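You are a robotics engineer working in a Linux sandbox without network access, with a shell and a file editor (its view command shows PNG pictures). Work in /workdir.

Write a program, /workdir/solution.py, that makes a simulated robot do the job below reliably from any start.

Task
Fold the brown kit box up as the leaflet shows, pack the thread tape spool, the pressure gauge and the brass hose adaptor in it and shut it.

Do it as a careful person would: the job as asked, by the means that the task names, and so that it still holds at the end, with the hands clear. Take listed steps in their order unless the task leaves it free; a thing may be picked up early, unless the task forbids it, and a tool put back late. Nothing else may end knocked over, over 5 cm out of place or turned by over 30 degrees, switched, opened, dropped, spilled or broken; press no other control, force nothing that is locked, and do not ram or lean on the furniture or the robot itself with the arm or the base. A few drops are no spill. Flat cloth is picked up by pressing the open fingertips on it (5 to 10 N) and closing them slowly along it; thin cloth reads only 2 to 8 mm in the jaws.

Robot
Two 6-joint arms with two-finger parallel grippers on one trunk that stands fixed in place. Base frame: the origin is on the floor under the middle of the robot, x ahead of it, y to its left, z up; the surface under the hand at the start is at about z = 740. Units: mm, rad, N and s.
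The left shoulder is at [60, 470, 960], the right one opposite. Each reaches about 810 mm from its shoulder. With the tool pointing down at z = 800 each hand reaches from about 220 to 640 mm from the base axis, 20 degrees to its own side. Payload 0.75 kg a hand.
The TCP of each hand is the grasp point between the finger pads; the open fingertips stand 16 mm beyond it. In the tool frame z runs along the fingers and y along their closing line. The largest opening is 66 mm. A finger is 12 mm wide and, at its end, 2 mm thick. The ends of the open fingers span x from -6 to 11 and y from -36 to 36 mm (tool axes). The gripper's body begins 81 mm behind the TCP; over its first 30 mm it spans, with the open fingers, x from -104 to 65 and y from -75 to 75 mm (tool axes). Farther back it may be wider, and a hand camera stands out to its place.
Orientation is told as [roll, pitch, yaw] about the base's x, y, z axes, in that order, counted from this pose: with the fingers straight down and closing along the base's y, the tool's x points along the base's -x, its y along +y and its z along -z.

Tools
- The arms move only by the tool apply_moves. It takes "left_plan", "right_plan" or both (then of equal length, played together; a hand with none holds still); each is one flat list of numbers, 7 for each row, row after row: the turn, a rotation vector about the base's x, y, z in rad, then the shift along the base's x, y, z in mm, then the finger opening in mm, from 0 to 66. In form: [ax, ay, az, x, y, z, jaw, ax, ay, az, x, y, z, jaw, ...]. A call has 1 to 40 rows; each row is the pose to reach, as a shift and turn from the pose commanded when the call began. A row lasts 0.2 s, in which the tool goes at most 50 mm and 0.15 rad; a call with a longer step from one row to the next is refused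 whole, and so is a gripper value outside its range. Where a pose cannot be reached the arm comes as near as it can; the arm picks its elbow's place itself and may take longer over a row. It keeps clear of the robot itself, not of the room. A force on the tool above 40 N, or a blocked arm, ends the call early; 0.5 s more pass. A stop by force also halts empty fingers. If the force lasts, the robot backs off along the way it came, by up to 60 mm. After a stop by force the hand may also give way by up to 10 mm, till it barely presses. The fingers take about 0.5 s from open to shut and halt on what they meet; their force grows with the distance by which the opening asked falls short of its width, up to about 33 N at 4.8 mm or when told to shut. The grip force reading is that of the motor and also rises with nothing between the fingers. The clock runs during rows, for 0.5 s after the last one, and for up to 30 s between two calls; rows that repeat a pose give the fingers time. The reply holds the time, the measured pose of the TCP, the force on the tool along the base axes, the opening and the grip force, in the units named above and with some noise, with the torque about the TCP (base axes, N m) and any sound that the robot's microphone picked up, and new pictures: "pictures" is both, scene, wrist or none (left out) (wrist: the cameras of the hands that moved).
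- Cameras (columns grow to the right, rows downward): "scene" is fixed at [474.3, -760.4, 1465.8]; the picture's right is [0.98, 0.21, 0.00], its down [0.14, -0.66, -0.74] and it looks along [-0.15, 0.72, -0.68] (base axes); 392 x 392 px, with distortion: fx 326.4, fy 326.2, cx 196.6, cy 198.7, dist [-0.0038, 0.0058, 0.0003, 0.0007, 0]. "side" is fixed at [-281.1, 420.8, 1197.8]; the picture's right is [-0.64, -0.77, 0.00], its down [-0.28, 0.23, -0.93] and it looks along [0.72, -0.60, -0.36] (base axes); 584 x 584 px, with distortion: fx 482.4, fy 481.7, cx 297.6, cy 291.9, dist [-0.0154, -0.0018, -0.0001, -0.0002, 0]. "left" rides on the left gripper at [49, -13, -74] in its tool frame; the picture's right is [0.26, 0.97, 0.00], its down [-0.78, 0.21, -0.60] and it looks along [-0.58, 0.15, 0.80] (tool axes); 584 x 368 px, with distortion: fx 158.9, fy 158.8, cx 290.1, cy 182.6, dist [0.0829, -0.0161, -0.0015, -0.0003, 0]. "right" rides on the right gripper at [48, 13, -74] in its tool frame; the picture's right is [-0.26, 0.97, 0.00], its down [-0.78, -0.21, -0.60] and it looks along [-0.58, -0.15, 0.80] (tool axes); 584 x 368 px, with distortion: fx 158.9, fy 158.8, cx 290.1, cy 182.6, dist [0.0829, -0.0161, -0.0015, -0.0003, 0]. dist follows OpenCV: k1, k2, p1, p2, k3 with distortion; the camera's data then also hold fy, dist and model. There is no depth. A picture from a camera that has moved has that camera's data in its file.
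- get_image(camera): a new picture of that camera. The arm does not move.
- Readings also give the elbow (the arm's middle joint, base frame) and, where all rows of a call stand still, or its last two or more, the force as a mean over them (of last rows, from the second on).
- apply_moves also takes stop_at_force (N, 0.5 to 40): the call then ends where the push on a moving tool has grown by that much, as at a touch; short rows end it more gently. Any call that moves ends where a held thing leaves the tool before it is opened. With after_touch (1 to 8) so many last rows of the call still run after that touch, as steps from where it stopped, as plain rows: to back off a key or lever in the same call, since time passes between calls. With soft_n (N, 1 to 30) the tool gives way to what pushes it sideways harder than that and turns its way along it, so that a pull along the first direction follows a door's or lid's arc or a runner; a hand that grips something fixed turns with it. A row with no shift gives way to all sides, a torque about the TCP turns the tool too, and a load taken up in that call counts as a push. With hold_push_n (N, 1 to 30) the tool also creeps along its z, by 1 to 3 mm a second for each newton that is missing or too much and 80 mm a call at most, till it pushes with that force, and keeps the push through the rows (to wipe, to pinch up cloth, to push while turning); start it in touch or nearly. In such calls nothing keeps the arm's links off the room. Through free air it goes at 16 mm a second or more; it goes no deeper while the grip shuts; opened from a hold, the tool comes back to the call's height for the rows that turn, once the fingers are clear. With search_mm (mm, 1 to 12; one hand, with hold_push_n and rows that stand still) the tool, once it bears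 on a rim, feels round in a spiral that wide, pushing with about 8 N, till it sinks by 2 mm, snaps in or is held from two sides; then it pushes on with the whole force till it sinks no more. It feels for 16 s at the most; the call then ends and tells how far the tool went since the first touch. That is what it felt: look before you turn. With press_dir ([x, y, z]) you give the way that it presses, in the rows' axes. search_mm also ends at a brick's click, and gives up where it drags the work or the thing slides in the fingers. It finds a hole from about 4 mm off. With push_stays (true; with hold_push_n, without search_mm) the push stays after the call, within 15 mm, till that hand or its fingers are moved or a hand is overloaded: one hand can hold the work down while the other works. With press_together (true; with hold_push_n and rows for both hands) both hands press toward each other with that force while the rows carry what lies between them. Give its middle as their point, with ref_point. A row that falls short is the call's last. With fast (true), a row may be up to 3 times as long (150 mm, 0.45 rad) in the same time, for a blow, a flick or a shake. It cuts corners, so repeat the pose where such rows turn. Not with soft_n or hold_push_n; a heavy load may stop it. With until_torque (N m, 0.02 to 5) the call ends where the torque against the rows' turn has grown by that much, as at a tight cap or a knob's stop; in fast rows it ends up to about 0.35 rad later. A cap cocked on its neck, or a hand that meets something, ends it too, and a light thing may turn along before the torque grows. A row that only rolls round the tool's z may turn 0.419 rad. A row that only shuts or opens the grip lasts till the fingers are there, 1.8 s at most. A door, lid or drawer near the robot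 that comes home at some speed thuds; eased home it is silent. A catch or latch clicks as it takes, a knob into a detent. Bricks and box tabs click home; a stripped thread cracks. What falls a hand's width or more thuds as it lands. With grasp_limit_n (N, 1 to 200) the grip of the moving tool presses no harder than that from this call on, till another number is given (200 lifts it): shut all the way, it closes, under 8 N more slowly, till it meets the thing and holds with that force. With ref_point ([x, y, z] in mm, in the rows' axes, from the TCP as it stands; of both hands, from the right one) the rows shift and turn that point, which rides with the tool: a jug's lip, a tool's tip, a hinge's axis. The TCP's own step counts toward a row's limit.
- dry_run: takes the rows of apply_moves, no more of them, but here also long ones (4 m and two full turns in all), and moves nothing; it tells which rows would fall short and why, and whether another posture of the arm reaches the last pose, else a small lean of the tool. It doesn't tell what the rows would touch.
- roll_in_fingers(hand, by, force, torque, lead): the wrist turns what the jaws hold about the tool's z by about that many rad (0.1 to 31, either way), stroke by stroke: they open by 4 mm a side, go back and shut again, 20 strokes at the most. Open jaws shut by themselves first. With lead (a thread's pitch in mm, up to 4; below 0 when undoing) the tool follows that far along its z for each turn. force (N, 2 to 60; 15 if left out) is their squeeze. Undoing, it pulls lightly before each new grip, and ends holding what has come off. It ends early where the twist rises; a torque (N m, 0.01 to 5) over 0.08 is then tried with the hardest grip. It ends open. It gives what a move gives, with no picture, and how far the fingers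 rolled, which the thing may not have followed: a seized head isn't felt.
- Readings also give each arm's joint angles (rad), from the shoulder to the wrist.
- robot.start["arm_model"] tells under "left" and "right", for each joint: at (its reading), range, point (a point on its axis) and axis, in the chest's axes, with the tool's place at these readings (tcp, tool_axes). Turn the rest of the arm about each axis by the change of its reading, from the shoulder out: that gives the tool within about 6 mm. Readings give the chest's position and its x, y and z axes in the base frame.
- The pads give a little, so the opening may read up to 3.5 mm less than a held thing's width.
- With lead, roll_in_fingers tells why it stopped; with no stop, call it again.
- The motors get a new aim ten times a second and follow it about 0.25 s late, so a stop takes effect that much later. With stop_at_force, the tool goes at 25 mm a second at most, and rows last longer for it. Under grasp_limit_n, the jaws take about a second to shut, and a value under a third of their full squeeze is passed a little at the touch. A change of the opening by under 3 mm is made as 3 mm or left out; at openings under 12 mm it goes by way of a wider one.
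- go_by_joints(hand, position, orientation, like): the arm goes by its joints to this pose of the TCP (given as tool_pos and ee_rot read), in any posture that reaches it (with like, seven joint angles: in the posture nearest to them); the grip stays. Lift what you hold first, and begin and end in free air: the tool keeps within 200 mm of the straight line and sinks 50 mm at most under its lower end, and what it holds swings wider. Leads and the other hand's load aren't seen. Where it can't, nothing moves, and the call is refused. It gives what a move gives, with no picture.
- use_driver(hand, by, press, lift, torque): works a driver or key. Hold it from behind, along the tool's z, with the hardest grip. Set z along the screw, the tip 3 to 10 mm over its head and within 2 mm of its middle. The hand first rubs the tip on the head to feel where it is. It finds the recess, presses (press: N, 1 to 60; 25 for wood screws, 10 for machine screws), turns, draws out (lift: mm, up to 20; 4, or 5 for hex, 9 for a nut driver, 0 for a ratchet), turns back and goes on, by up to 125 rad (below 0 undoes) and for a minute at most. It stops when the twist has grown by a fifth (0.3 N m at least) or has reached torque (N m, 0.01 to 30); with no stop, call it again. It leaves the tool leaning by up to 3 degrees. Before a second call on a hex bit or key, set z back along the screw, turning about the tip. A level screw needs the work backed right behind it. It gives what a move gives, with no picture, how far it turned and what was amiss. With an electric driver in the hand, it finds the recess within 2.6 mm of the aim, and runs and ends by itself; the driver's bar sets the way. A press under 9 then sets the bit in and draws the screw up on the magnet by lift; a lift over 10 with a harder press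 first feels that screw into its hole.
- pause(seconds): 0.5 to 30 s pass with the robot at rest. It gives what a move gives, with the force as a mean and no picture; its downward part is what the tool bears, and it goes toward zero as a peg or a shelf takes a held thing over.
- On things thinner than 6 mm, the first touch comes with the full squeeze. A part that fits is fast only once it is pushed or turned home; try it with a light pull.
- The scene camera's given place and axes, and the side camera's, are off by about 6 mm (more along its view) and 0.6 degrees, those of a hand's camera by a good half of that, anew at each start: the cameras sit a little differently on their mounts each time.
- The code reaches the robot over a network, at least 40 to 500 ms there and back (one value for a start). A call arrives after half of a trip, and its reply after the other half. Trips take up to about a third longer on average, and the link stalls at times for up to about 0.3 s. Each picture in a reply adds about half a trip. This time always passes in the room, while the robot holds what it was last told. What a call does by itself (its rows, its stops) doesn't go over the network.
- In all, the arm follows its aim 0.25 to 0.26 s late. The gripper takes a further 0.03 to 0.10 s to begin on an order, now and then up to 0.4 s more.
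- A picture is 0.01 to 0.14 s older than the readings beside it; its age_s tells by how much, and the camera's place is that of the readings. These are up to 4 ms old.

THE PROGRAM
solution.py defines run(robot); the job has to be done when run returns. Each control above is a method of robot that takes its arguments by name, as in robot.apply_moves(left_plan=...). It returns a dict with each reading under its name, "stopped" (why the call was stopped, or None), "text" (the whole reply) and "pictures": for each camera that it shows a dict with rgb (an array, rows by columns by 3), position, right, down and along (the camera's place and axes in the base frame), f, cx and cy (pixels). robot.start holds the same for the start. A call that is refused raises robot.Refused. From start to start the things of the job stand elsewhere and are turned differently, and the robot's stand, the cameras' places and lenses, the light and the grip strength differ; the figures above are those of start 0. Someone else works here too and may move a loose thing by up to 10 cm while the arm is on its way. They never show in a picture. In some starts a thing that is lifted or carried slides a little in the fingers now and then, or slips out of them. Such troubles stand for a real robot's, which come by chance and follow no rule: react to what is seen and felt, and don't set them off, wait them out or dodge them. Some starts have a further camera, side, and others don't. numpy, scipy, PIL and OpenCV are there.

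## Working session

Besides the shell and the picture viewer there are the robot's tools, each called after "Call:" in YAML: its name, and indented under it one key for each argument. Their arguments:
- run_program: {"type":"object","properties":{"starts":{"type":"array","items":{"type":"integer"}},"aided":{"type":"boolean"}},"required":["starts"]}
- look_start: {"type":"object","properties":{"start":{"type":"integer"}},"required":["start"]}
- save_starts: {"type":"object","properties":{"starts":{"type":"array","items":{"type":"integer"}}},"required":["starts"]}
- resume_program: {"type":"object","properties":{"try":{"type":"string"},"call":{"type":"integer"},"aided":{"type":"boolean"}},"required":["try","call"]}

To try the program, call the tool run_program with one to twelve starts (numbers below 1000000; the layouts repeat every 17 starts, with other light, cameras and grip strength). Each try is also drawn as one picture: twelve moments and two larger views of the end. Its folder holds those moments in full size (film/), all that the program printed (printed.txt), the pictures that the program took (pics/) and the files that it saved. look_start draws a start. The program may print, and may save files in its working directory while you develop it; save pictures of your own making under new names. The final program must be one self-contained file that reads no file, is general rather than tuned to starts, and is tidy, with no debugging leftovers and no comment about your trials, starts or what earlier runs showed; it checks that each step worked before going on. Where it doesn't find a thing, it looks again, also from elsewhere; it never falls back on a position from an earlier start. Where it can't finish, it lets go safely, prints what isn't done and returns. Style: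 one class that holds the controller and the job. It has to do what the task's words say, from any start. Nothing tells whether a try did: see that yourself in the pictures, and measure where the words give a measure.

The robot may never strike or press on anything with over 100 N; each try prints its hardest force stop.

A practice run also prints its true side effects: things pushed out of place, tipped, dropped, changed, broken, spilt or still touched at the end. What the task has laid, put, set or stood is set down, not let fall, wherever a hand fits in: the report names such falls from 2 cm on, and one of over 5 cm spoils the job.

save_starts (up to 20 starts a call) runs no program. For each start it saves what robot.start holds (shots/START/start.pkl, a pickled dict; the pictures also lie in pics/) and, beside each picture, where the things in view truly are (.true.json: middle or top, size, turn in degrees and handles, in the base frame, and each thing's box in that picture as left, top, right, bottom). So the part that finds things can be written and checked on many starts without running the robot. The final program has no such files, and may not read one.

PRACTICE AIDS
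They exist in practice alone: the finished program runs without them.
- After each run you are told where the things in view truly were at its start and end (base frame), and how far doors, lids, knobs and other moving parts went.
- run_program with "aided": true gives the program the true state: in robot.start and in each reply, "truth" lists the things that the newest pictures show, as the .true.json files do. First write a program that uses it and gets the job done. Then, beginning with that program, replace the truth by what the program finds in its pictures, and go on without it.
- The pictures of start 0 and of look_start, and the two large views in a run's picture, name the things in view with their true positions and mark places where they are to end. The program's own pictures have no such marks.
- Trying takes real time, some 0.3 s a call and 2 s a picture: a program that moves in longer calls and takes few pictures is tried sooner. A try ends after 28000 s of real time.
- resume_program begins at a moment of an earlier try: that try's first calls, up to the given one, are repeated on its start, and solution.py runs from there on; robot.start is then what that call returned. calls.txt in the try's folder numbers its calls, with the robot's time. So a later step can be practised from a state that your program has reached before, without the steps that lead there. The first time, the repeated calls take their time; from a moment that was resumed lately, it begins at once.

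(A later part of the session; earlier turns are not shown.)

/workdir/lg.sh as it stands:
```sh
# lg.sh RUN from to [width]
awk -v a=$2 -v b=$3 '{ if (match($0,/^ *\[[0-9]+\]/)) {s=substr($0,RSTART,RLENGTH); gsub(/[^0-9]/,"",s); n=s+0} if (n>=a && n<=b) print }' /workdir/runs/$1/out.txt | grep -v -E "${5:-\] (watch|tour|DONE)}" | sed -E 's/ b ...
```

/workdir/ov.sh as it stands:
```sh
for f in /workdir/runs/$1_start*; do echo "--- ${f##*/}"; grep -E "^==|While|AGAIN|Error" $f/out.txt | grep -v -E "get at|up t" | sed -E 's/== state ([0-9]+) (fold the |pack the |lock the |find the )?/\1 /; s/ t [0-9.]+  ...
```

Call:
run_program:
  starts: [20,21,22,24,27,28,29,32]
  aided: true

```text
start 20: the program ran to its end; ended at 1559 s after 588 calls; force stops 0; side effects: none; picture: runs/062_start20/film.png
truly, at the start (base frame, mm): brown kit box middle [322.0, 303.0, 741.0], turned 63.0 degrees; thread tape spool middle [540.0, 185.0, 749.0], turned -106.0 degrees; brown kit box inside top [320.0, 304.0, 743.0], turned 63.0 degrees; pressure gauge middle [512.0, -57.0, 750.0], turned 97.0 degrees; brass hose adaptor middle [324.0, -6.0, 751.0], turned -124.0 degrees; brown kit box front wall middle [404.0, 261.0, 741.0], turned to -0.0 degrees (shut 90.0, open 0.0); brown kit box wall top middle [430.0, 248.0, 741.0], turned to -0.0 degrees (shut 90.0, open 0.0); brown kit box right side middle [370.0, 398.0, 741.0], turned to -0.0 degrees (shut 90.0, open 0.0); brown kit box inner wall middle [455.0, 235.0, 741.0], turned to -0.0 degrees (shut 90.0, open 0.0); brown kit box right front ear middle [452.0, 357.0, 741.0], turned to -0.0 degrees (shut 90.0, open 0.0); brown kit box left side middle [273.0, 207.0, 741.0], turned to -0.0 degrees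 (shut 90.0, open 0.0); brown kit box left front ear middle [356.0, 166.0, 741.0], turned to -0.0 degrees (shut 90.0, open 0.0); brown kit box back wall middle [239.0, 344.0, 741.0], turned to -0.0 degrees (shut 90.0, open 0.0); brown kit box right back ear middle [288.0, 440.0, 741.0], turned to 0.0 degrees (shut 90.0, open 0.0); brown kit box left back ear middle [191.0, 248.0, 741.0], turned to 0.0 degrees (shut 90.0, open 0.0); brown kit box lid middle [161.0, 383.0, 741.0], turned to -0.0 degrees (shut 90.0, open 0.0)
truly, at the end (base frame, mm): brown kit box middle [429.0, 37.0, 741.0], turned 0.0 degrees; thread tape spool middle [395.0, 32.0, 752.0], turned -113.0 degrees; brown kit box inside top [429.0, 39.0, 743.0], turned 0.0 degrees; brass hose adaptor middle [437.0, 74.0, 754.0], turned -60.0 degrees; leaflet middle [557.0, 517.0, 873.0], turned -39.0 degrees; brown kit box back wall middle [429.0, 105.0, 767.0], turned to 87.7 degrees (shut 90.0, open 0.0); brown kit box right back ear middle [482.0, 101.0, 767.0], turned to 89.5 degrees (shut 90.0, open 0.0); brown kit box left lid wing middle [355.0, 42.0, 770.0], turned to 96.3 degrees (shut 90.0, open 0.0); brown kit box lid middle [429.0, 44.0, 789.0], turned to 95.2 degrees (shut 90.0, open 0.0); brown kit box left side middle [348.0, 37.0, 767.0], turned to 89.8 degrees (shut 90.0, open 0.0); brown kit box wall top middle [429.0, -26.0, 793.0], turned to 82.8 degrees (shut 90.0, open 0.0); brown kit box front wall middle [429.0, -30.0, 767.0], turned to 89.5 degrees (shut 90.0, open 0.0); brown kit box inner wall middle [429.0, -22.0, 768.0], turned to 96.4 degrees (shut 90.0, open 0.0); brown kit box lid flap middle [429.0, -18.0, 765.0], turned to 84.5 degrees (shut 90.0, open 0.0); brown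 kit box right lid wing middle [505.0, 42.0, 770.0], turned to 93.9 degrees (shut 90.0, open 0.0); brown kit box right side middle [511.0, 37.0, 767.0], turned to 89.9 degrees (shut 90.0, open 0.0)
truly, parts that move: brown kit box front wall turns from 90 (shut) to 0 (open) degrees: -0 at the start, -2.8 to 90.5 on the way, 89.5 at the end; brown kit box wall top turns from 90 (shut) to 0 (open) degrees: -0 at the start, -0.3 to 98.2 on the way, 82.8 at the end; brown kit box right side turns from 90 (shut) to 0 (open) degrees: -0 at the start, -0 to 157.8 on the way, 89.9 at the end; brown kit box inner wall turns from 90 (shut) to 0 (open) degrees: -0 at the start, -0.3 to 102.8 on the way, 96.4 at the end; brown kit box right front ear turns from 90 (shut) to 0 (open) degrees: -0 at the start, -68.6 to 147.6 on the way, 89.6 at the end; brown kit box left side turns from 90 (shut) to 0 (open) degrees: -0 at the start, -0 to 154.7 on the way, 89.8 at the end; brown kit box left front ear turns from 90 (shut) to 0 (open) degrees: -0 at the start, -58.6 to 150.5 on the way, 90.1 at the end; brown kit box back wall turns from 90 (shut) to 0 (open) degrees: -0 at the start, -2.5 to 90.5 on the way, 87.7 at the end

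start 21: the program ran to its end; ended at 1452 s after 520 calls; force stops 0; side effects: fk gauge on the floor; picture: runs/062_start21/film.png
truly, at the start (base frame, mm): brown kit box middle [445.0, 195.0, 741.0], turned 25.0 degrees; thread tape spool middle [495.0, -53.0, 749.0], turned -102.0 degrees; brown kit box inside top [444.0, 196.0, 743.0], turned 25.0 degrees; pressure gauge middle [605.0, -101.0, 750.0], turned 75.0 degrees; brass hose adaptor middle [407.0, -2.0, 751.0], turned -58.0 degrees; brown kit box left side middle [348.0, 150.0, 741.0], turned to -0.0 degrees (shut 90.0, open 0.0); brown kit box left back ear middle [309.0, 233.0, 741.0], turned to 0.0 degrees (shut 90.0, open 0.0); brown kit box back wall middle [406.0, 278.0, 741.0], turned to -0.0 degrees (shut 90.0, open 0.0); brown kit box left front ear middle [387.0, 66.0, 741.0], turned to -0.0 degrees (shut 90.0, open 0.0); brown kit box front wall middle [484.0, 111.0, 741.0], turned to -0.0 degrees (shut 90.0, open 0.0); brown kit box left lid wing middle [281.0, 319.0, 741.0], turned to 0.0 degrees (shut 90.0, open 0.0); brown kit box wall top middle [496.0, 85.0, 741.0], turned to -0.0 degrees (shut 90.0, open 0.0); brown kit box lid middle [369.0, 357.0, 741.0], turned to -0.0 degrees (shut 90.0, open 0.0); brown kit box right side middle [542.0, 240.0, 741.0], turned to -0.0 degrees (shut 90.0, open 0.0); brown kit box right back ear middle [503.0, 323.0, 741.0], turned to 0.0 degrees (shut 90.0, open 0.0); brown kit box inner wall middle [508.0, 59.0, 741.0], turned to -0.0 degrees (shut 90.0, open 0.0)
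truly, at the end (base frame, mm): brown kit box middle [427.0, 89.0, 741.0], turned -79.0 degrees; thread tape spool middle [418.0, 126.0, 752.0], turned -85.0 degrees; brown kit box inside top [429.0, 89.0, 743.0], turned -79.0 degrees; pressure gauge middle [655.0, -390.0, 10.0], turned 149.0 degrees; brass hose adaptor middle [449.0, 87.0, 754.0], turned -78.0 degrees; leaflet middle [611.0, 444.0, 873.0], turned -46.0 degrees; brown kit box left side middle [411.0, 170.0, 767.0], turned to 88.8 degrees (shut 90.0, open 0.0); brown kit box left lid wing middle [581.0, 196.0, 794.0], turned to 96.6 degrees (shut 90.0, open 0.0); brown kit box left back ear middle [480.0, 154.0, 768.0], turned to 86.1 degrees (shut 90.0, open 0.0); brown kit box right side middle [443.0, 10.0, 767.0], turned to 90.9 degrees (shut 90.0, open 0.0); manual carton middle [255.0, 933.0, 800.0], turned -41.0 degrees
truly, parts that move: brown kit box left side turns from 90 (shut) to 0 (open) degrees: -0 at the start, -0 to 147.5 on the way, 88.8 at the end; brown kit box left back ear turns from 90 (shut) to 0 (open) degrees: 0 at the start, -30.9 to 147.8 on the way, 86.1 at the end; brown kit box back wall turns from 90 (shut) to 0 (open) degrees: -0 at the start, -1.6 to 47.8 on the way, 17.4 at the end; brown kit box left front ear turns from 90 (shut) to 0 (open) degrees: -0 at the start, -31 to 149.6 on the way, 89.6 at the end; brown kit box front wall turns from 90 (shut) to 0 (open) degrees: -0 at the start, -3.3 to 90.5 on the way, 89.5 at the end; brown kit box left lid wing turns from 90 (shut) to 0 (open) degrees: 0 at the start, 0 to 161.7 on the way, 96.6 at the end; brown kit box wall top turns from 90 (shut) to 0 (open) degrees: -0 at the start, -0.2 to 98.3 on the way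, 80.6 at the end; brown kit box lid turns from 90 (shut) to 0 (open) degrees: -0 at the start, -0.3 to 11.5 on the way, -0.3 at the end

start 22: the program ran to its end; ended at 1774 s after 609 calls; force stops 0; side effects: none; picture: runs/062_start22/film.png
truly, at the start (base frame, mm): brown kit box middle [440.0, 10.0, 741.0], turned 168.0 degrees; thread tape spool middle [435.0, -365.0, 749.0], turned 98.0 degrees; brown kit box inside top [440.0, 9.0, 743.0], turned 168.0 degrees; pressure gauge middle [541.0, -220.0, 750.0], turned -115.0 degrees; brass hose adaptor middle [296.0, -342.0, 751.0], turned 134.0 degrees; brown kit box right back ear middle [316.0, -57.0, 741.0], turned to 0.0 degrees (shut 90.0, open 0.0); brown kit box right side middle [335.0, 33.0, 741.0], turned to -0.0 degrees (shut 90.0, open 0.0); brown kit box right lid wing middle [308.0, -147.0, 741.0], turned to 0.0 degrees (shut 90.0, open 0.0); brown kit box back wall middle [420.0, -80.0, 741.0], turned to -0.0 degrees (shut 90.0, open 0.0); brown kit box right front ear middle [355.0, 123.0, 741.0], turned to -0.0 degrees (shut 90.0, open 0.0); brown kit box lid middle [402.0, -165.0, 741.0], turned to -0.0 degrees (shut 90.0, open 0.0); brown kit box front wall middle [460.0, 101.0, 741.0], turned to -0.0 degrees (shut 90.0, open 0.0); brown kit box wall top middle [466.0, 129.0, 741.0], turned to -0.0 degrees (shut 90.0, open 0.0); brown kit box lid flap middle [385.0, -245.0, 741.0], turned to 0.0 degrees (shut 90.0, open 0.0); brown kit box left back ear middle [525.0, -102.0, 741.0], turned to 0.0 degrees (shut 90.0, open 0.0); brown kit box inner wall middle [472.0, 157.0, 741.0], turned to -0.0 degrees (shut 90.0, open 0.0)
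truly, at the end (base frame, mm): brown kit box middle [323.0, -20.0, 741.0], turned -8.0 degrees; brown kit box wall top middle [314.0, -83.0, 793.0], turned to 81.4 degrees (shut 90.0, open 0.0); brown kit box front wall middle [313.0, -86.0, 767.0], turned to 89.5 degrees (shut 90.0, open 0.0); brown kit box inner wall middle [314.0, -79.0, 768.0], turned to 97.7 degrees (shut 90.0, open 0.0); brown kit box back wall middle [333.0, 47.0, 767.0], turned to 87.7 degrees (shut 90.0, open 0.0); brown kit box lid middle [324.0, -13.0, 790.0], turned to 94.9 degrees (shut 90.0, open 0.0); brown kit box right side middle [403.0, -32.0, 767.0], turned to 91.1 degrees (shut 90.0, open 0.0); brown kit box left side middle [242.0, -9.0, 767.0], turned to 89.8 degrees (shut 90.0, open 0.0); brown kit box left lid wing middle [249.0, -5.0, 771.0], turned to 93.8 degrees (shut 90.0, open 0.0)
truly, parts that move: brown kit box right back ear turns from 90 (shut) to 0 (open) degrees: 0 at the start, -72 to 148 on the way, 89.5 at the end; brown kit box right side turns from 90 (shut) to 0 (open) degrees: -0 at the start, -0 to 158.9 on the way, 91.1 at the end; brown kit box right lid wing turns from 90 (shut) to 0 (open) degrees: 0 at the start, 0 to 167.3 on the way, 99 at the end; brown kit box back wall turns from 90 (shut) to 0 (open) degrees: -0 at the start, -4.6 to 90.5 on the way, 87.7 at the end; brown kit box right front ear turns from 90 (shut) to 0 (open) degrees: -0 at the start, -72.1 to 148.2 on the way, 89.6 at the end; brown kit box lid turns from 90 (shut) to 0 (open) degrees: -0 at the start, -0.4 to 95.1 on the way, 94.9 at the end; brown kit box front wall turns from 90 (shut) to 0 (open) degrees: -0 at the start, -3.5 to 90.5 on the way, 89.5 at the end;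 brown kit box wall top turns from 90 (shut) to 0 (open) degrees: -0 at the start, -0.2 to 98 on the way, 81.4 at the end

start 24: the program ran to its end; ended at 378 s after 186 calls; force stops 0; side effects: none; picture: runs/062_start24/film.png
truly, at the start (base frame, mm): brown kit box middle [473.0, 56.0, 741.0], turned 154.0 degrees; thread tape spool middle [403.0, -351.0, 749.0], turned -36.0 degrees; brown kit box inside top [472.0, 54.0, 743.0], turned 154.0 degrees; pressure gauge middle [422.0, -438.0, 750.0], turned -57.0 degrees; brass hose adaptor middle [276.0, -251.0, 751.0], turned 147.0 degrees; brown kit box right back ear middle [337.0, 20.0, 741.0], turned to 0.0 degrees (shut 90.0, open 0.0); brown kit box right lid wing middle [307.0, -66.0, 741.0], turned to 0.0 degrees (shut 90.0, open 0.0); brown kit box back wall middle [433.0, -27.0, 741.0], turned to -0.0 degrees (shut 90.0, open 0.0); brown kit box right side middle [377.0, 102.0, 741.0], turned to -0.0 degrees (shut 90.0, open 0.0); brown kit box lid middle [395.0, -106.0, 741.0], turned to -0.0 degrees (shut 90.0, open 0.0); brown kit box lid flap middle [359.0, -180.0, 741.0], turned to 0.0 degrees (shut 90.0, open 0.0); brown kit box left back ear middle [529.0, -74.0, 741.0], turned to 0.0 degrees (shut 90.0, open 0.0); brown kit box right front ear middle [417.0, 186.0, 741.0], turned to -0.0 degrees (shut 90.0, open 0.0); brown kit box left lid wing middle [480.0, -150.0, 741.0], turned to 0.0 degrees (shut 90.0, open 0.0); brown kit box front wall middle [513.0, 139.0, 741.0], turned to -0.0 degrees (shut 90.0, open 0.0); brown kit box left side middle [569.0, 9.0, 741.0], turned to -0.0 degrees (shut 90.0, open 0.0)
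truly, at the end (base frame, mm): brown kit box middle [495.0, 69.0, 742.0], turned 162.0 degrees; thread tape spool middle [403.0, -351.0, 749.0], turned -36.0 degrees; brown kit box inside top [494.0, 67.0, 743.0], turned 162.0 degrees; pressure gauge middle [422.0, -438.0, 750.0], turned -57.0 degrees; brass hose adaptor middle [276.0, -251.0, 751.0], turned 147.0 degrees; brown kit box lid middle [440.0, -102.0, 741.0], turned to 0.0 degrees (shut 90.0, open 0.0); brown kit box left lid wing middle [531.0, -134.0, 742.0], turned to 0.4 degrees (shut 90.0, open 0.0); brown kit box back wall middle [467.0, -19.0, 742.0], turned to -0.0 degrees (shut 90.0, open 0.0); brown kit box lid flap middle [415.0, -181.0, 742.0], turned to 0.4 degrees (shut 90.0, open 0.0); brown kit box left back ear middle [569.0, -51.0, 742.0], turned to 0.2 degrees (shut 90.0, open 0.0); brown kit box right lid wing middle [348.0, -76.0, 742.0], turned to 0.4 degrees (shut 90.0, open 0.0); brown kit box right back ear middle [365.0, 14.0, 742.0], turned to 0.0 degrees (shut 90.0, open 0.0); brown kit box right front ear middle [421.0, 189.0, 742.0], turned to 0.0 degrees (shut 90.0, open 0.0); brown kit box left side middle [597.0, 36.0, 742.0], turned to 0.1 degrees (shut 90.0, open 0.0); leaflet middle [741.0, -96.0, 873.0], turned -99.0 degrees; brown kit box right side middle [393.0, 101.0, 742.0], turned to 0.1 degrees (shut 90.0, open 0.0)
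truly, parts that move: brown kit box right back ear turns from 90 (shut) to 0 (open) degrees: 0 at the start, 0 to 1.6 on the way, 0 at the end; brown kit box right lid wing turns from 90 (shut) to 0 (open) degrees: 0 at the start, 0 to 0.4 on the way, 0.4 at the end; brown kit box back wall turns from 90 (shut) to 0 (open) degrees: -0 at the start, -0 to 0.1 on the way, -0 at the end; brown kit box right side turns from 90 (shut) to 0 (open) degrees: -0 at the start, -0 to 0.2 on the way, 0.1 at the end; brown kit box lid turns from 90 (shut) to 0 (open) degrees: -0 at the start, -0 to 0.4 on the way, 0 at the end; brown kit box lid flap turns from 90 (shut) to 0 (open) degrees: 0 at the start, 0 to 0.4 on the way, 0.4 at the end; brown kit box left back ear turns from 90 (shut) to 0 (open) degrees: 0 at the start, 0 to 1.1 on the way, 0.2 at the end; brown kit box right front ear turns from 90 (shut) to 0 (open) degrees: -0 at the start, -0 to -0 on the way, 0 at the end

start 27: the program ran to its end; ended at 1035 s after 493 calls; force stops 0; side effects: none; picture: runs/062_start27/film.png
truly, at the start (base frame, mm): brown kit box middle [372.0, 196.0, 741.0], turned 26.0 degrees; thread tape spool middle [608.0, 70.0, 749.0], turned 41.0 degrees; brown kit box inside top [371.0, 198.0, 743.0], turned 26.0 degrees; pressure gauge middle [392.0, -10.0, 750.0], turned 151.0 degrees; brass hose adaptor middle [536.0, -27.0, 751.0], turned -169.0 degrees; brown kit box back wall middle [332.0, 279.0, 741.0], turned to -0.0 degrees (shut 90.0, open 0.0); brown kit box left side middle [275.0, 150.0, 741.0], turned to -0.0 degrees (shut 90.0, open 0.0); brown kit box left front ear middle [316.0, 66.0, 741.0], turned to -0.0 degrees (shut 90.0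, open 0.0); brown kit box right side middle [469.0, 243.0, 741.0], turned to -0.0 degrees (shut 90.0, open 0.0); brown kit box front wall middle [412.0, 113.0, 741.0], turned to -0.0 degrees (shut 90.0, open 0.0); brown kit box left back ear middle [236.0, 233.0, 741.0], turned to 0.0 degrees (shut 90.0, open 0.0); brown kit box right back ear middle [429.0, 325.0, 741.0], turned to 0.0 degrees (shut 90.0, open 0.0); brown kit box inner wall middle [437.0, 61.0, 741.0], turned to -0.0 degrees (shut 90.0, open 0.0); brown kit box wall top middle [424.0, 87.0, 741.0], turned to -0.0 degrees (shut 90.0, open 0.0); brown kit box lid middle [294.0, 358.0, 741.0], turned to -0.0 degrees (shut 90.0, open 0.0); brown kit box right front ear middle [508.0, 159.0, 741.0], turned to -0.0 degrees (shut 90.0, open 0.0)
truly, at the end (base frame, mm): brown kit box middle [350.0, 131.0, 742.0], turned 35.0 degrees; thread tape spool middle [382.0, -79.0, 749.0], turned 27.0 degrees; brown kit box inside top [349.0, 133.0, 743.0], turned 35.0 degrees; pressure gauge middle [553.0, -212.0, 750.0], turned 124.0 degrees; brass hose adaptor middle [613.0, -294.0, 751.0], turned 171.0 degrees; brown kit box inner wall middle [412.0, 42.0, 812.0], turned to 1.0 degrees (shut 90.0, open 0.0); brown kit box wall top middle [407.0, 49.0, 785.0], turned to 18.9 degrees (shut 90.0, open 0.0); brown kit box right front ear middle [431.0, 108.0, 768.0], turned to 86.4 degrees (shut 90.0, open 0.0); brown kit box right side middle [418.0, 178.0, 767.0], turned to 88.5 degrees (shut 90.0, open 0.0); brown kit box front wall middle [397.0, 63.0, 762.0], turned to 51.3 degrees (shut 90.0, open 0.0); brown kit box left front ear middle [344.0, 50.0, 766.0], turned to 88.5 degrees (shut 90.0, open 0.0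); brown kit box right back ear middle [357.0, 216.0, 768.0], turned to 84.5 degrees (shut 90.0, open 0.0); brown kit box left side middle [284.0, 86.0, 767.0], turned to 91.8 degrees (shut 90.0, open 0.0); brown kit box left back ear middle [270.0, 156.0, 766.0], turned to 85.3 degrees (shut 90.0, open 0.0); brown kit box back wall middle [298.0, 207.0, 742.0], turned to -0.0 degrees (shut 90.0, open 0.0); brown kit box lid middle [248.0, 279.0, 741.0], turned to 0.0 degrees (shut 90.0, open 0.0)
truly, parts that move: brown kit box back wall turns from 90 (shut) to 0 (open) degrees: -0 at the start, -3 to 1.3 on the way, -0 at the end; brown kit box left side turns from 90 (shut) to 0 (open) degrees: -0 at the start, -0 to 158.3 on the way, 91.8 at the end; brown kit box left front ear turns from 90 (shut) to 0 (open) degrees: -0 at the start, -70.3 to 149.9 on the way, 88.5 at the end; brown kit box right side turns from 90 (shut) to 0 (open) degrees: -0 at the start, -0 to 158.7 on the way, 88.5 at the end; brown kit box front wall turns from 90 (shut) to 0 (open) degrees: -0 at the start, -4.9 to 91 on the way, 51.3 at the end; brown kit box left back ear turns from 90 (shut) to 0 (open) degrees: 0 at the start, -70.2 to 148.1 on the way, 85.3 at the end; brown kit box right back ear turns from 90 (shut) to 0 (open) degrees: 0 at the start, -71.3 to 146.8 on the way, 84.5 at the end; brown kit box inner wall turns from 90 (shut) to 0 (open) degrees: -0 at the start, -5.8 to 11.1 on the way, 1 at the end

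start 28: the program ran to its end; ended at 1231 s after 475 calls; force stops 0; side effects: none; picture: runs/062_start28/film.png
truly, at the start (base frame, mm): brown kit box middle [394.0, 116.0, 741.0], turned 95.0 degrees; thread tape spool middle [644.0, 130.0, 749.0], turned -143.0 degrees; brown kit box inside top [392.0, 115.0, 743.0], turned 95.0 degrees; pressure gauge middle [606.0, -85.0, 750.0], turned -92.0 degrees; brass hose adaptor middle [435.0, -68.0, 751.0], turned -165.0 degrees; brown kit box back wall middle [302.0, 108.0, 741.0], turned to -0.0 degrees (shut 90.0, open 0.0); brown kit box right back ear middle [294.0, 215.0, 741.0], turned to 0.0 degrees (shut 90.0, open 0.0); brown kit box left back ear middle [311.0, 2.0, 741.0], turned to 0.0 degrees (shut 90.0, open 0.0); brown kit box right side middle [385.0, 222.0, 741.0], turned to -0.0 degrees (shut 90.0, open 0.0); brown kit box left side middle [402.0, 9.0, 741.0], turned to -0.0 degrees (shut 90.0, open 0.0); brown kit box lid middle [215.0, 101.0, 741.0], turned to -0.0 degrees (shut 90.0, open 0.0); brown kit box right lid wing middle [204.0, 197.0, 741.0], turned to 0.0 degrees (shut 90.0, open 0.0); brown kit box left lid wing middle [220.0, 5.0, 741.0], turned to 0.0 degrees (shut 90.0, open 0.0); brown kit box front wall middle [486.0, 123.0, 741.0], turned to -0.0 degrees (shut 90.0, open 0.0); brown kit box right front ear middle [477.0, 230.0, 741.0], turned to -0.0 degrees (shut 90.0, open 0.0); brown kit box left front ear middle [494.0, 16.0, 741.0], turned to -0.0 degrees (shut 90.0, open 0.0)
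truly, at the end (base frame, mm): brown kit box middle [417.0, -58.0, 741.0], turned 6.0 degrees; leaflet middle [580.0, 425.0, 873.0], turned -46.0 degrees; brown kit box wall top middle [423.0, -122.0, 793.0], turned to 82.2 degrees (shut 90.0, open 0.0); brown kit box front wall middle [424.0, -125.0, 767.0], turned to 89.5 degrees (shut 90.0, open 0.0); brown kit box inner wall middle [423.0, -118.0, 768.0], turned to 96.9 degrees (shut 90.0, open 0.0); brown kit box lid flap middle [423.0, -113.0, 766.0], turned to 84.8 degrees (shut 90.0, open 0.0); brown kit box left side middle [337.0, -66.0, 767.0], turned to 91.1 degrees (shut 90.0, open 0.0); brown kit box left lid wing middle [342.0, -61.0, 771.0], turned to 96.5 degrees (shut 90.0, open 0.0); brown kit box lid middle [417.0, -51.0, 790.0], turned to 95.0 degrees (shut 90.0, open 0.0); brown kit box right lid wing middle [491.0, -46.0, 771.0], turned to 97.3 degrees (shut 90.0, open 0.0); brown kit box right side middle [498.0, -50.0, 767.0], turned to 90.4 degrees (shut 90.0, open 0.0); brown kit box left back ear middle [359.0, 0.0, 766.0], turned to 89.5 degrees (shut 90.0, open 0.0); brown kit box back wall middle [411.0, 9.0, 767.0], turned to 87.7 degrees (shut 90.0, open 0.0); brown kit box right back ear middle [463.0, 10.0, 767.0], turned to 89.5 degrees (shut 90.0, open 0.0)
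truly, parts that move: brown kit box back wall turns from 90 (shut) to 0 (open) degrees: -0 at the start, -1.4 to 90.5 on the way, 87.7 at the end; brown kit box right back ear turns from 90 (shut) to 0 (open) degrees: 0 at the start, -69.1 to 146.8 on the way, 89.5 at the end; brown kit box left back ear turns from 90 (shut) to 0 (open) degrees: 0 at the start, -76.2 to 147.7 on the way, 89.5 at the end; brown kit box right side turns from 90 (shut) to 0 (open) degrees: -0 at the start, -0 to 158 on the way, 90.4 at the end; brown kit box left side turns from 90 (shut) to 0 (open) degrees: -0 at the start, -0 to 160.2 on the way, 91.1 at the end; brown kit box lid turns from 90 (shut) to 0 (open) degrees: -0 at the start, -0.4 to 95.1 on the way, 95 at the end; brown kit box right lid wing turns from 90 (shut) to 0 (open) degrees: 0 at the start, 0 to 163.5 on the way, 97.3 at the end; brown kit box left lid wing turns from 90 (shut) to 0 (open) degrees: 0 at the start, 0 to 162.3 on the way, 96.5 at the end

start 29: the program ran to its end; ended at 1316 s after 483 calls; force stops 0; side effects: none; picture: runs/062_start29/film.png
truly, at the start (base frame, mm): brown kit box middle [463.0, 96.0, 741.0], turned -24.0 degrees; thread tape spool middle [490.0, -212.0, 749.0], turned 39.0 degrees; brown kit box inside top [463.0, 97.0, 743.0], turned -24.0 degrees; pressure gauge middle [590.0, -233.0, 750.0], turned -97.0 degrees; brass hose adaptor middle [391.0, -206.0, 751.0], turned 48.0 degrees; brown kit box left front ear middle [327.0, 55.0, 741.0], turned to -0.0 degrees (shut 90.0, open 0.0); brown kit box left side middle [365.0, 139.0, 741.0], turned to -0.0 degrees (shut 90.0, open 0.0); brown kit box front wall middle [425.0, 11.0, 741.0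], turned to -0.0 degrees (shut 90.0, open 0.0); brown kit box wall top middle [413.0, -15.0, 741.0], turned to -0.0 degrees (shut 90.0, open 0.0); brown kit box inner wall middle [402.0, -41.0, 741.0], turned to -0.0 degrees (shut 90.0, open 0.0); brown kit box left back ear middle [402.0, 223.0, 741.0], turned to 0.0 degrees (shut 90.0, open 0.0); brown kit box back wall middle [500.0, 180.0, 741.0], turned to -0.0 degrees (shut 90.0, open 0.0); brown kit box right front ear middle [523.0, -32.0, 741.0], turned to -0.0 degrees (shut 90.0, open 0.0); brown kit box right side middle [561.0, 52.0, 741.0], turned to -0.0 degrees (shut 90.0, open 0.0); brown kit box left lid wing middle [449.0, 301.0, 741.0], turned to 0.0 degrees (shut 90.0, open 0.0); brown kit box lid middle [535.0, 259.0, 741.0], turned to -0.0 degrees (shut 90.0, open 0.0)
truly, at the end (base frame, mm): brown kit box middle [420.0, -56.0, 741.0], turned -9.0 degrees; thread tape spool middle [377.0, -54.0, 752.0], turned 164.0 degrees; brown kit box inside top [420.0, -54.0, 743.0], turned -9.0 degrees; pressure gauge middle [447.0, -71.0, 753.0], turned -98.0 degrees; brass hose adaptor middle [429.0, -18.0, 754.0], turned 62.0 degrees; brown kit box wall top middle [410.0, -119.0, 793.0], turned to 83.1 degrees (shut 90.0, open 0.0); brown kit box front wall middle [409.0, -122.0, 767.0], turned to 89.5 degrees (shut 90.0, open 0.0); brown kit box inner wall middle [410.0, -115.0, 768.0], turned to 96.1 degrees (shut 90.0, open 0.0); brown kit box lid flap middle [411.0, -110.0, 765.0], turned to 84.3 degrees (shut 90.0, open 0.0); brown kit box lid middle [421.0, -49.0, 789.0], turned to 95.3 degrees (shut 90.0, open 0.0); brown kit box left side middle [340.0, -43.0, 767.0], turned to 91.5 degrees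 (shut 90.0, open 0.0); brown kit box left lid wing middle [346.0, -39.0, 770.0], turned to 96.1 degrees (shut 90.0, open 0.0); brown kit box right side middle [500.0, -69.0, 767.0], turned to 90.3 degrees (shut 90.0, open 0.0); brown kit box right lid wing middle [495.0, -63.0, 770.0], turned to 95.7 degrees (shut 90.0, open 0.0); brown kit box left back ear middle [378.0, 15.0, 766.0], turned to 89.5 degrees (shut 90.0, open 0.0); brown kit box back wall middle [430.0, 11.0, 767.0], turned to 87.7 degrees (shut 90.0, open 0.0)
truly, parts that move: brown kit box left front ear turns from 90 (shut) to 0 (open) degrees: -0 at the start, -76.5 to 147.7 on the way, 89.6 at the end; brown kit box left side turns from 90 (shut) to 0 (open) degrees: -0 at the start, -0 to 160.3 on the way, 91.5 at the end; brown kit box front wall turns from 90 (shut) to 0 (open) degrees: -0 at the start, -7.8 to 90.5 on the way, 89.5 at the end; brown kit box wall top turns from 90 (shut) to 0 (open) degrees: -0 at the start, -0 to 98.7 on the way, 83.1 at the end; brown kit box inner wall turns from 90 (shut) to 0 (open) degrees: -0 at the start, -1.6 to 109.9 on the way, 96.1 at the end; brown kit box left back ear turns from 90 (shut) to 0 (open) degrees: 0 at the start, -76.5 to 148.9 on the way, 89.5 at the end; brown kit box back wall turns from 90 (shut) to 0 (open) degrees: -0 at the start, -4.7 to 90.5 on the way, 87.7 at the end; brown kit box right front ear turns from 90 (shut) to 0 (open) degrees: -0 at the start, -76.7 to 146.2 on the way, 89.6 at the end

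start 32: the program ran to its end; ended at 1253 s after 408 calls; force stops 0; side effects: none; picture: runs/062_start32/film.png
truly, at the start (base frame, mm): brown kit box middle [427.0, -18.0, 741.0], turned 40.0 degrees; thread tape spool middle [587.0, -231.0, 749.0], turned -88.0 degrees; brown kit box inside top [426.0, -17.0, 743.0], turned 40.0 degrees; pressure gauge middle [256.0, -244.0, 750.0], turned 160.0 degrees; brass hose adaptor middle [465.0, -306.0, 751.0], turned 10.0 degrees; brown kit box left lid wing middle [237.0, 61.0, 741.0], turned to 0.0 degrees (shut 90.0, open 0.0); brown kit box left back ear middle [286.0, -16.0, 741.0], turned to 0.0 degrees (shut 90.0, open 0.0); brown kit box back wall middle [368.0, 53.0, 741.0], turned to -0.0 degrees (shut 90.0, open 0.0); brown kit box lid middle [313.0, 120.0, 741.0], turned to -0.0 degrees (shut 90.0, open 0.0); brown kit box left side middle [345.0, -86.0, 741.0], turned to -0.0 degrees (shut 90.0, open 0.0); brown kit box lid flap middle [260.0, 183.0, 741.0], turned to 0.0 degrees (shut 90.0, open 0.0); brown kit box right lid wing middle [385.0, 184.0, 741.0], turned to 0.0 degrees (shut 90.0, open 0.0); brown kit box right back ear middle [451.0, 121.0, 741.0], turned to 0.0 degrees (shut 90.0, open 0.0); brown kit box right side middle [510.0, 51.0, 741.0], turned to -0.0 degrees (shut 90.0, open 0.0); brown kit box left front ear middle [404.0, -157.0, 741.0], turned to -0.0 degrees (shut 90.0, open 0.0); brown kit box front wall middle [486.0, -89.0, 741.0], turned to -0.0 degrees (shut 90.0, open 0.0)
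truly, at the end (base frame, mm): brown kit box middle [335.0, -12.0, 741.0], turned -3.0 degrees; brass hose adaptor middle [343.0, 22.0, 754.0], turned -2.0 degrees; brown kit box wall top middle [332.0, -75.0, 793.0], turned to 81.1 degrees (shut 90.0, open 0.0); brown kit box front wall middle [332.0, -78.0, 767.0], turned to 89.5 degrees (shut 90.0, open 0.0); brown kit box inner wall middle [332.0, -71.0, 768.0], turned to 98.0 degrees (shut 90.0, open 0.0); brown kit box lid flap middle [332.0, -67.0, 765.0], turned to 84.7 degrees (shut 90.0, open 0.0); brown kit box back wall middle [339.0, 56.0, 767.0], turned to 87.7 degrees (shut 90.0, open 0.0); brown kit box left back ear middle [285.0, 55.0, 767.0], turned to 89.5 degrees (shut 90.0, open 0.0); brown kit box right back ear middle [391.0, 49.0, 767.0], turned to 89.5 degrees (shut 90.0, open 0.0); brown kit box lid middle [335.0, -5.0, 789.0], turned to 95.1 degrees (shut 90.0, open 0.0); brown kit box right side middle [416.0, -16.0, 767.0], turned to 90.7 degrees (shut 90.0, open 0.0); brown kit box left side middle [254.0, -7.0, 767.0], turned to 90.0 degrees (shut 90.0, open 0.0); brown kit box left lid wing middle [260.0, -3.0, 770.0], turned to 95.7 degrees (shut 90.0, open 0.0)
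truly, parts that move: brown kit box left lid wing turns from 90 (shut) to 0 (open) degrees: 0 at the start, 0 to 161.8 on the way, 95.7 at the end; brown kit box left back ear turns from 90 (shut) to 0 (open) degrees: 0 at the start, -68.2 to 147.6 on the way, 89.5 at the end; brown kit box back wall turns from 90 (shut) to 0 (open) degrees: -0 at the start, -4 to 90.5 on the way, 87.7 at the end; brown kit box lid turns from 90 (shut) to 0 (open) degrees: -0 at the start, -0.2 to 95.3 on the way, 95.1 at the end; brown kit box left side turns from 90 (shut) to 0 (open) degrees: -0 at the start, -0 to 157.7 on the way, 90 at the end; brown kit box lid flap turns from 90 (shut) to 0 (open) degrees: 0 at the start, 0 to 110.5 on the way, 84.7 at the end; brown kit box right lid wing turns from 90 (shut) to 0 (open) degrees: 0 at the start, 0 to 163.5 on the way, 96.7 at the end; brown kit box right back ear turns from 90 (shut) to 0 (open) degrees: 0 at the start, -68.3 to 147.1 on the way, 89.5 at the end
```

```bash
cd /workdir; sh ov.sh 062 | fold -w 250
```

```text
--- 062_start20
14 things;83 side-;108 side+;128 fe+;151 be+;164 be-;178 fe-;[210] AGAIN;[248] AGAIN;[278] AGAIN;300 front wall;331 flap;351 wing+;!!the wing- cannot be made out.;419 wing-;438 raise the lid;461 adaptor;494 spool;!!row 4 (right hand): the held thing 
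left the tool;554 gauge;587 shut the lid;

--- 062_start21
14 things;135 side+;167 side-;183 be+;198 be-;211 fe-;231 fe+;[285] AGAIN;[305] AGAIN;333 front wall;359 flap;380 wing+;406 wing-;432 raise the lid;448 adaptor;471 spool;!!there is no place for the gauge.;!!there is no place for the gauge.;!!there is
 no place for the gauge.;!!there is no place for the gauge.;!!there is no place for the gauge.;!!there is no place for the gauge.;!!there is no place for the gauge.;    raise RuntimeError(f'could not {what}');RuntimeError: could not pack the gauge;

--- 062_start22
14 things;40 side+;77 side-;91 fe-;106 be+;127 be-;151 fe+;!!row 11 (left hand): the arm was blocked (hand on something outside);[225] AGAIN;[246] AGAIN;273 front wall;295 flap;323 wing-;[354] AGAIN;380 wing+;399 raise the lid;!!row 7 (right hand): t
he held thing left the tool;449 adaptor;463 spool;474 gauge;[502] AGAIN;[528] AGAIN;[554] AGAIN;[582] AGAIN;608 shut the lid;

--- 062_start24
14 things;[42] AGAIN;[66] AGAIN;[90] AGAIN;[112] AGAIN;[136] AGAIN;!!the side+ was not under the finger.;!!the side+ cannot be made out.;    raise RuntimeError(f'could not {what}');RuntimeError: could not fold the side+;

--- 062_start27
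14 things;56 side+;98 side-;115 be+;136 fe+;157 be-;179 fe-;!!the box has moved.;!!the box has moved.;!!the box has moved.;!!the box has moved.;!!the front cannot be made out.;!!the box has moved.;!!the box has moved.;    raise RuntimeError(f'could n
ot {what}');RuntimeError: could not lock the front wall;

--- 062_start28
14 things;56 side+;!!the side- was not under the finger.;113 side-;132 fe+;151 be+;166 be-;200 fe-;[237] AGAIN;[263] AGAIN;285 front wall;306 flap;333 wing+;385 wing-;406 raise the lid;424 adaptor;435 spool;446 gauge;474 shut the lid;

--- 062_start29
14 things;46 side-;80 side+;102 be-;117 fe+;139 fe-;175 be+;[225] AGAIN;[248] AGAIN;277 front wall;302 flap;[334] AGAIN;354 wing-;386 wing+;408 raise the lid;426 adaptor;441 spool;452 gauge;481 shut the lid;

--- 062_start32
14 things;47 side-;72 side+;92 fe+;106 be+;120 be-;139 fe-;[171] AGAIN;[191] AGAIN;215 front wall;237 flap;259 wing-;[287] AGAIN;311 wing+;336 raise the lid;355 adaptor;366 spool;379 gauge;407 shut the lid;
```

```bash
cd /workdir; sh lg.sh 062_start21 14 135 200 '\] (watch|tour|DONE|at edge|lifted|pressed|angle|dwelt|rest)' | head -70
```

```text
[14] part adaptor (404.7 0.7 0) 5.5 10 (407 -2 -2.6)
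[14] part spool (492.7 -49.8 0) 6.5 10 (495 -53 -3.4)
[14] part gauge (596.2 -94.7 -0.3) 7.8 10 (605 -101 -0.3)
== state 14 find the things t 50 cpu 9
== state 14 get at the adaptor t 50 cpu 9
[15] part spool (486.7 -53.1 0) 0.9 1 (495 -53 -3.4)
[16] part spool (485.8 -53.8 0) 0.9 1 (495 -53 -3.4)
[18] gripped r tip (-69.4 -245.8 0.9) miss (-1.7 -1.3 -2.6) F (-11.9 -3.9 2.1) jaw 52.6 (-2.1 1.8 0.3) {}
[18] aside spool right 3.8 (485.8 -53.8 0) (600.7 -299.8 744.9)
[18] carry 0 3.7 28 91.9
[22] put r tip (-74.4 -515.5 -0.3) miss (-4.5 0.8 -3.8) F (-2.9 0.8 3.5) jaw 52.6 (-2.1 1.8 0.3) {}
[24] part spool (598.2 -300.7 0) 0.8 1 (605 -300 -3.8)
== state 24 get at the spool t 81.6 cpu 10
[25] part gauge (583.6 -95.1 nan) 0.8 1 (605 -101 -0.3)
[26] part gauge (582 -94 nan) 0.8 1 (605 -101 -0.3)
[27] part gauge (582.7 -94.9 nan) 0.8 1 (605 -101 -0.3)
[28] part gauge (581.1 -93.1 nan) 0.8 1 (605 -101 -0.3)
[29] part gauge (581.6 -93.3 nan) 0.8 1 (605 -101 -0.3)
While trying to get at the gauge: the gauge does not stay in view.
[37] part adaptor (407.3 -6.7 0) 1.3 2 (407 -2 -2.6)
[39] part spool (604.5 -300 0) 1.5 2 (605 -300 -3.8)
[41] part gauge (597.1 -96.7 -0.3) 1.8 2 (605 -101 -0.3)
[42] part gauge (583.8 -94.7 nan) 0.8 1 (605 -101 -0.3)
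[43] part gauge (581.8 -94.7 nan) 0.8 1 (605 -101 -0.3)
[44] part gauge (581.8 -93.8 nan) 0.8 1 (605 -101 -0.3)
[45] part gauge (582 -93.3 nan) 0.8 1 (605 -101 -0.3)
[46] part gauge (581.3 -94 nan) 0.8 1 (605 -101 -0.3)
While trying to get at the gauge: the gauge does not stay in view.
[55] part adaptor (407.8 -6.7 0) 1.4 2 (407 -2 -2.6)
[57] part spool (604.9 -299.8 0) 1.4 2 (605 -300 -3.8)
[59] part gauge (597.1 -97.1 -0.3) 1.8 2 (605 -101 -0.3)
[60] part gauge (582.2 -93.8 nan) 0.8 1 (605 -101 -0.3)
[61] part gauge (581.3 -93.8 nan) 0.8 1 (605 -101 -0.3)
[62] part gauge (582 -93.1 nan) 0.8 1 (605 -101 -0.3)
[63] part gauge (581.8 -93.6 nan) 0.8 1 (605 -101 -0.3)
[64] part gauge (582 -94.9 nan) 0.8 1 (605 -101 -0.3)
While trying to get at the gauge: the gauge does not stay in view.
[73] part adaptor (408 -6.9 0) 1.3 2 (407 -2 -2.6)
[75] part spool (604.7 -300.4 0) 1.5 2 (605 -300 -3.8)
[77] part gauge (597.1 -96.9 -0.3) 1.8 2 (605 -101 -0.3)
[78] part gauge (588.2 -96.7 -0.2) 0.8 1 (605 -101 -0.3)
[79] part gauge (577.6 -95.8 nan) 0.8 1 (605 -101 -0.3)
[81] gripped r tip (0.1 -322.9 5.7) miss (1.2 -0.6 -0.2) F (-3.2 -1.1 2.3) jaw 39.4 (-1.6 1.2 0.3) {}
[81] aside gauge right 7 (577.6 -95.8 nan) (542.8 -200.1 747.2)
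[82] carry 0 3.3 28 49.6
[86] put r tip (-78.1 -399.7 5.2) miss (1.6 1.1 -0.6) F (-2.6 0.2 5.5) jaw 39.4 (-1.6 1.2 0.3) {}
[88] part gauge (549.6 -200.8 nan) 0.8 1 (568 -206 -0.4)
== state 88 get at the gauge t 204.1 cpu 17
[88] team 13.9 left [6 3228]
[88] place (443.4 196.2 0.4) [6.3 [(412.4 134.2 0.4)]] 6
[89] part adaptor (401.8 -0.4 0) 0.9 1 (407 -2 -2.6)
[90] part adaptor (399.8 -0.2 0) 0.8 1 (407 -2 -2.6)
[92] gripped l tip (-122.8 -159 1.5) miss (0.2 1 -1.9) F (-0.8 2.8 3.2) jaw 35.9 (-1.6 1.2 0.3) {}
[92] aside adaptor left 6.5 (399.8 -0.2 0) (320.8 640.7 744.9)
[93] carry 7 7.4 28 33.8
[97] put l tip (76.6 456.8 2) miss (-2.7 2.6 -1.5) F (0.5 -0.3 1.3) jaw 35.9 (-1.6 1.2 0.3) {}
[99] part adaptor (319.5 644.1 0) 0.8 1 (326 645 -1.4)
[99] shift left (443.4 196.2 0.4) (412.4 134.2 0.4)
[105] dragged l tip (3.8 21.4 0.3) miss (5.5 5.1 -1.6) F (-1.9 7.7 9.7) jaw 0 (-1.5 1.5 0.1) {}
[108] dragged l tip (4 21.3 0.1) miss (6.9 5.4 -1.6) F (-1.5 9.2 11.1) jaw 0 (-1.8 1.8 0.1) {}
[111] dragged l tip (4 21.2 0.2) miss (5.5 4.6 -1.7) F (-1.9 7.9 11.1) jaw 0 (-2.2 1.6 0.2) {}
[113] team 0.9 left [7 3085]
[124] measure side+ 16 30.5 30.5 18.2
[135] measure side+ 95 21.1 21.1 94.9
[135] inspected side+ l tip (2 16.4 209) miss (-0.5 1.9 -0.5) F (3.5 -9.8 0.3) jaw 0 (0.5 1.6 0.2) {side+:[94.9 94.1] front ear+:[-41.4 -41.8] back ear+:[-41.4 -33.4]}
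== state 135 fold the side+ t 331.7 cpu 23
[135] team 5.7 right [1 781]
[135] place (418.5 141.6 0.4) [2.4 [(449.5 79.6 0.7)]] 26
[135] shift left (418.5 141.6 0.4) (449.5 79.6 0.7)
```

```bash
cd /workdir; sh lg.sh 062_start24 14 190 220 | head -70
```

```text
[14] part adaptor (274 -256.2 0) 4.9 10 (276 -251 1)
[14] part spool (395.1 -361.6 0) 5.2 10 (403 -351 -2.2)
[14] part gauge (421.6 -446 -2.5) 4.1 10 (422 -438 -2.6)
== state 14 find the things t 49 cpu 10
== state 14 get at the adaptor t 49 cpu 10
== state 14 get at the spool t 49 cpu 10
== state 14 get at the gauge t 49 cpu 10
[14] team 1.5 right [15 3442]
[17] search 1 1.1 (7.8 -4.7 0.1)
[22] search 0.9 0.9 (3.1 -1.6 0)
[25] at edge r tip (106.6 33.3 2.1) miss (-11.8 4.1 -0.9) F (7.1 -11.7 1.9) jaw 32.2 (-51.2 -103.7 175) {}
[27] lifted r tip (51.9 38 21) miss (-50.4 8.8 -15) F (4.3 10 -4.5) jaw 29.9 (-51.2 -103.7 175) {}
[28] measure side+ 24 -3.8 -3.8 0.1
[28] rest r tip (153.5 27.8 46.8) miss (0.1 -1.4 -1.2) F (-6.6 -10.6 2.2) jaw 29.9 (-51.2 -103.7 175) {}
[31] at edge r tip (107.1 33.3 3.2) miss (-11.3 4 0.3) F (8.4 -7.5 0.9) jaw 31.7 (-51.2 -103.7 175) {}
[33] lifted r tip (52.7 36.6 20.2) miss (-49.6 7.4 -15.8) F (4.5 10.8 -4.3) jaw 29.9 (-52.2 -103.7 175) {}
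[34] measure side+ 28 -2.4 -2.4 0.1
[34] rest r tip (153.5 28.5 49.4) miss (0.1 -0.7 1.5) F (-7.1 -10.6 2.2) jaw 29.9 (-52.2 -103.7 175) {}
[37] at edge r tip (106.8 33 2.5) miss (-11.5 3.7 -0.5) F (6.2 -12.3 2.6) jaw 31.7 (-51.2 -104.7 174) {}
[39] lifted r tip (54 37.6 19.9) miss (-48.3 8.4 -16) F (3.6 10.5 -3.5) jaw 29.9 (-51.2 -105.7 174) {}
[40] measure side+ 24 -0.3 -0.3 0.2
[40] rest r tip (154.6 28 47) miss (1.3 -1.2 -1) F (-7 -10.5 1) jaw 29.9 (-52.2 -105.7 174) {}
[42] AGAIN fold the side+
[42] team 1.1 right [15 3442]
[45] search 0.9 1 (12.4 -4.7 0.1)
[50] search 0.9 0.9 (3.1 1.6 0)
[53] at edge r tip (107.2 34.3 1.3) miss (-11.2 4.7 -1.7) F (5.3 -12.5 2.8) jaw 31.7 (-48.3 -106.1 175.7) {}
[55] lifted r tip (52.4 40.3 20.8) miss (-50 10.7 -15.2) F (4.5 11.1 -5.1) jaw 29.9 (-48.3 -106.1 174.7) {}
[56] measure side+ 28 0.6 0.6 0.2
[56] rest r tip (153.9 29.5 47.7) miss (0.5 -0.1 -0.4) F (-8.1 -12.1 1.6) jaw 29.9 (-48.3 -106.1 174.7) {}
[59] at edge r tip (56.2 51.3 3.9) miss (-62.2 21.7 0.9) F (-0.2 -1.3 3.6) jaw 30.1 (-48.3 -107.1 174.7) {}
[60] measure side+ 24 -1.8 -1.8 0.2
[60] rest r tip (153.3 28.9 42) miss (-0.2 -0.7 -6) F (-0.6 -0.4 -3.7) jaw 29.9 (-48.3 -106.1 174.7) {}
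[63] at edge r tip (50.9 51.8 4.2) miss (-67.5 22.1 1.3) F (-4.9 -10.9 2.5) jaw 29.9 (-48.3 -107.1 174.7) {}
[64] measure side+ 24 -1.3 -1.3 0.2
[64] rest r tip (154.5 30.2 48.4) miss (1 0.6 0.4) F (-1.2 -0.5 -4.3) jaw 29.9 (-48.3 -107.1 174.7) {}
[66] AGAIN fold the side+
[66] team 1.2 right [15 3442]
[69] search 0.9 1 (12.4 -3.1 0.1)
[74] search 0.9 1 (3.1 0 0)
[77] at edge r tip (107.7 35.1 3.8) miss (-10.8 5.6 0.8) F (8 -6.4 1.7) jaw 32 (-46 -106.7 176.1) {}
[79] lifted r tip (53.7 41.4 25.2) miss (-48.7 11.8 -10.8) F (5.9 12 -4.7) jaw 29.9 (-48 -105.7 176.1) {}
[80] measure side+ 24 -0.3 -0.3 0.2
[80] rest r tip (153.4 29.5 48) miss (0.1 -0.1 -0.1) F (-8 -11.9 1.6) jaw 29.9 (-48 -105.7 176.1) {}
[83] at edge r tip (52 54.2 3.8) miss (-66.4 24.7 0.8) F (-2.9 -4.9 2.4) jaw 30.1 (-48 -106.7 175.1) {}
[84] measure side+ 20 -0.2 -0.2 0.2
[84] rest r tip (152.3 28.5 41.8) miss (-1.2 -1 -6.2) F (-1.6 -1.6 -3.8) jaw 29.9 (-50 -104.7 176.1) {}
[87] at edge r tip (48.1 53.3 4.2) miss (-70.3 23.8 1.2) F (-1.1 -2.5 1.8) jaw 29.9 (-49 -107.7 175.1) {}
[88] measure side+ 20 -1.7 -1.7 0.2
[88] rest r tip (154.6 30.6 46.9) miss (1.2 1.1 -1.1) F (-1.5 -0.9 -3) jaw 29.9 (-49 -106.7 175.1) {}
[90] AGAIN fold the side+
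[90] team 1.3 right [15 3442]
[93] search 0.8 1 (15.6 -1.6 0.1)
[98] search 1 1 (0 0 0)
[101] at edge r tip (48.6 55 3.4) miss (-69.8 25.6 0.4) F (-6.2 -11.6 2.1) jaw 29.9 (-43.8 -108.7 175.1) {}
[102] measure side+ 24 -0.8 -0.8 0.2
[102] rest r tip (151.9 27.9 42.4) miss (-1.4 -1.5 -5.7) F (-5.7 -7.5 -0.3) jaw 29.9 (-45.8 -107.7 175.1) {}
[105] at edge r tip (75.1 46.9 3.9) miss (-43.3 17.5 0.9) F (-3.5 -7.3 2) jaw 29.9 (-45.8 -109.7 174.1) {}
[106] measure side+ 20 -1.2 -1.2 0.2
[106] rest r tip (153.2 27.6 43) miss (-0.2 -1.8 -5) F (-6 -6.2 -1.1) jaw 29.9 (-46.8 -108.7 174.1) {}
[109] at edge r tip (48.8 55.5 3.7) miss (-69.6 26 0.7) F (-4.2 -8.1 3.4) jaw 29.9 (-45.8 -109.7 174.1) {}
[110] measure side+ 20 -1.7 -1.7 0.2
[110] rest r tip (154.6 28.4 45.4) miss (1.2 -1 -2.6) F (-6.6 -8.4 -1) jaw 29.9 (-45.8 -109.7 174.1) {}
[112] AGAIN fold the side+
[112] team 1.8 right [15 3442]
[115] search 0.8 1 (15.6 -4.7 0.1)
[120] search 0.7 0.9 (-12.4 4.7 -0.1)
[123] at edge r tip (90.5 41.8 3.5) miss (-28 12.1 0.5) F (-2.2 -8 -0.3) jaw 30.4 (-41.4 -110.7 174.8) {}
[125] lifted r tip (54.8 45.4 25.1) miss (-47.7 15.8 -10.9) F (7.3 12.9 -4) jaw 29.9 (-43.4 -109.7 174.8) {}
[126] measure side+ 24 1.7 1.7 0.2
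```

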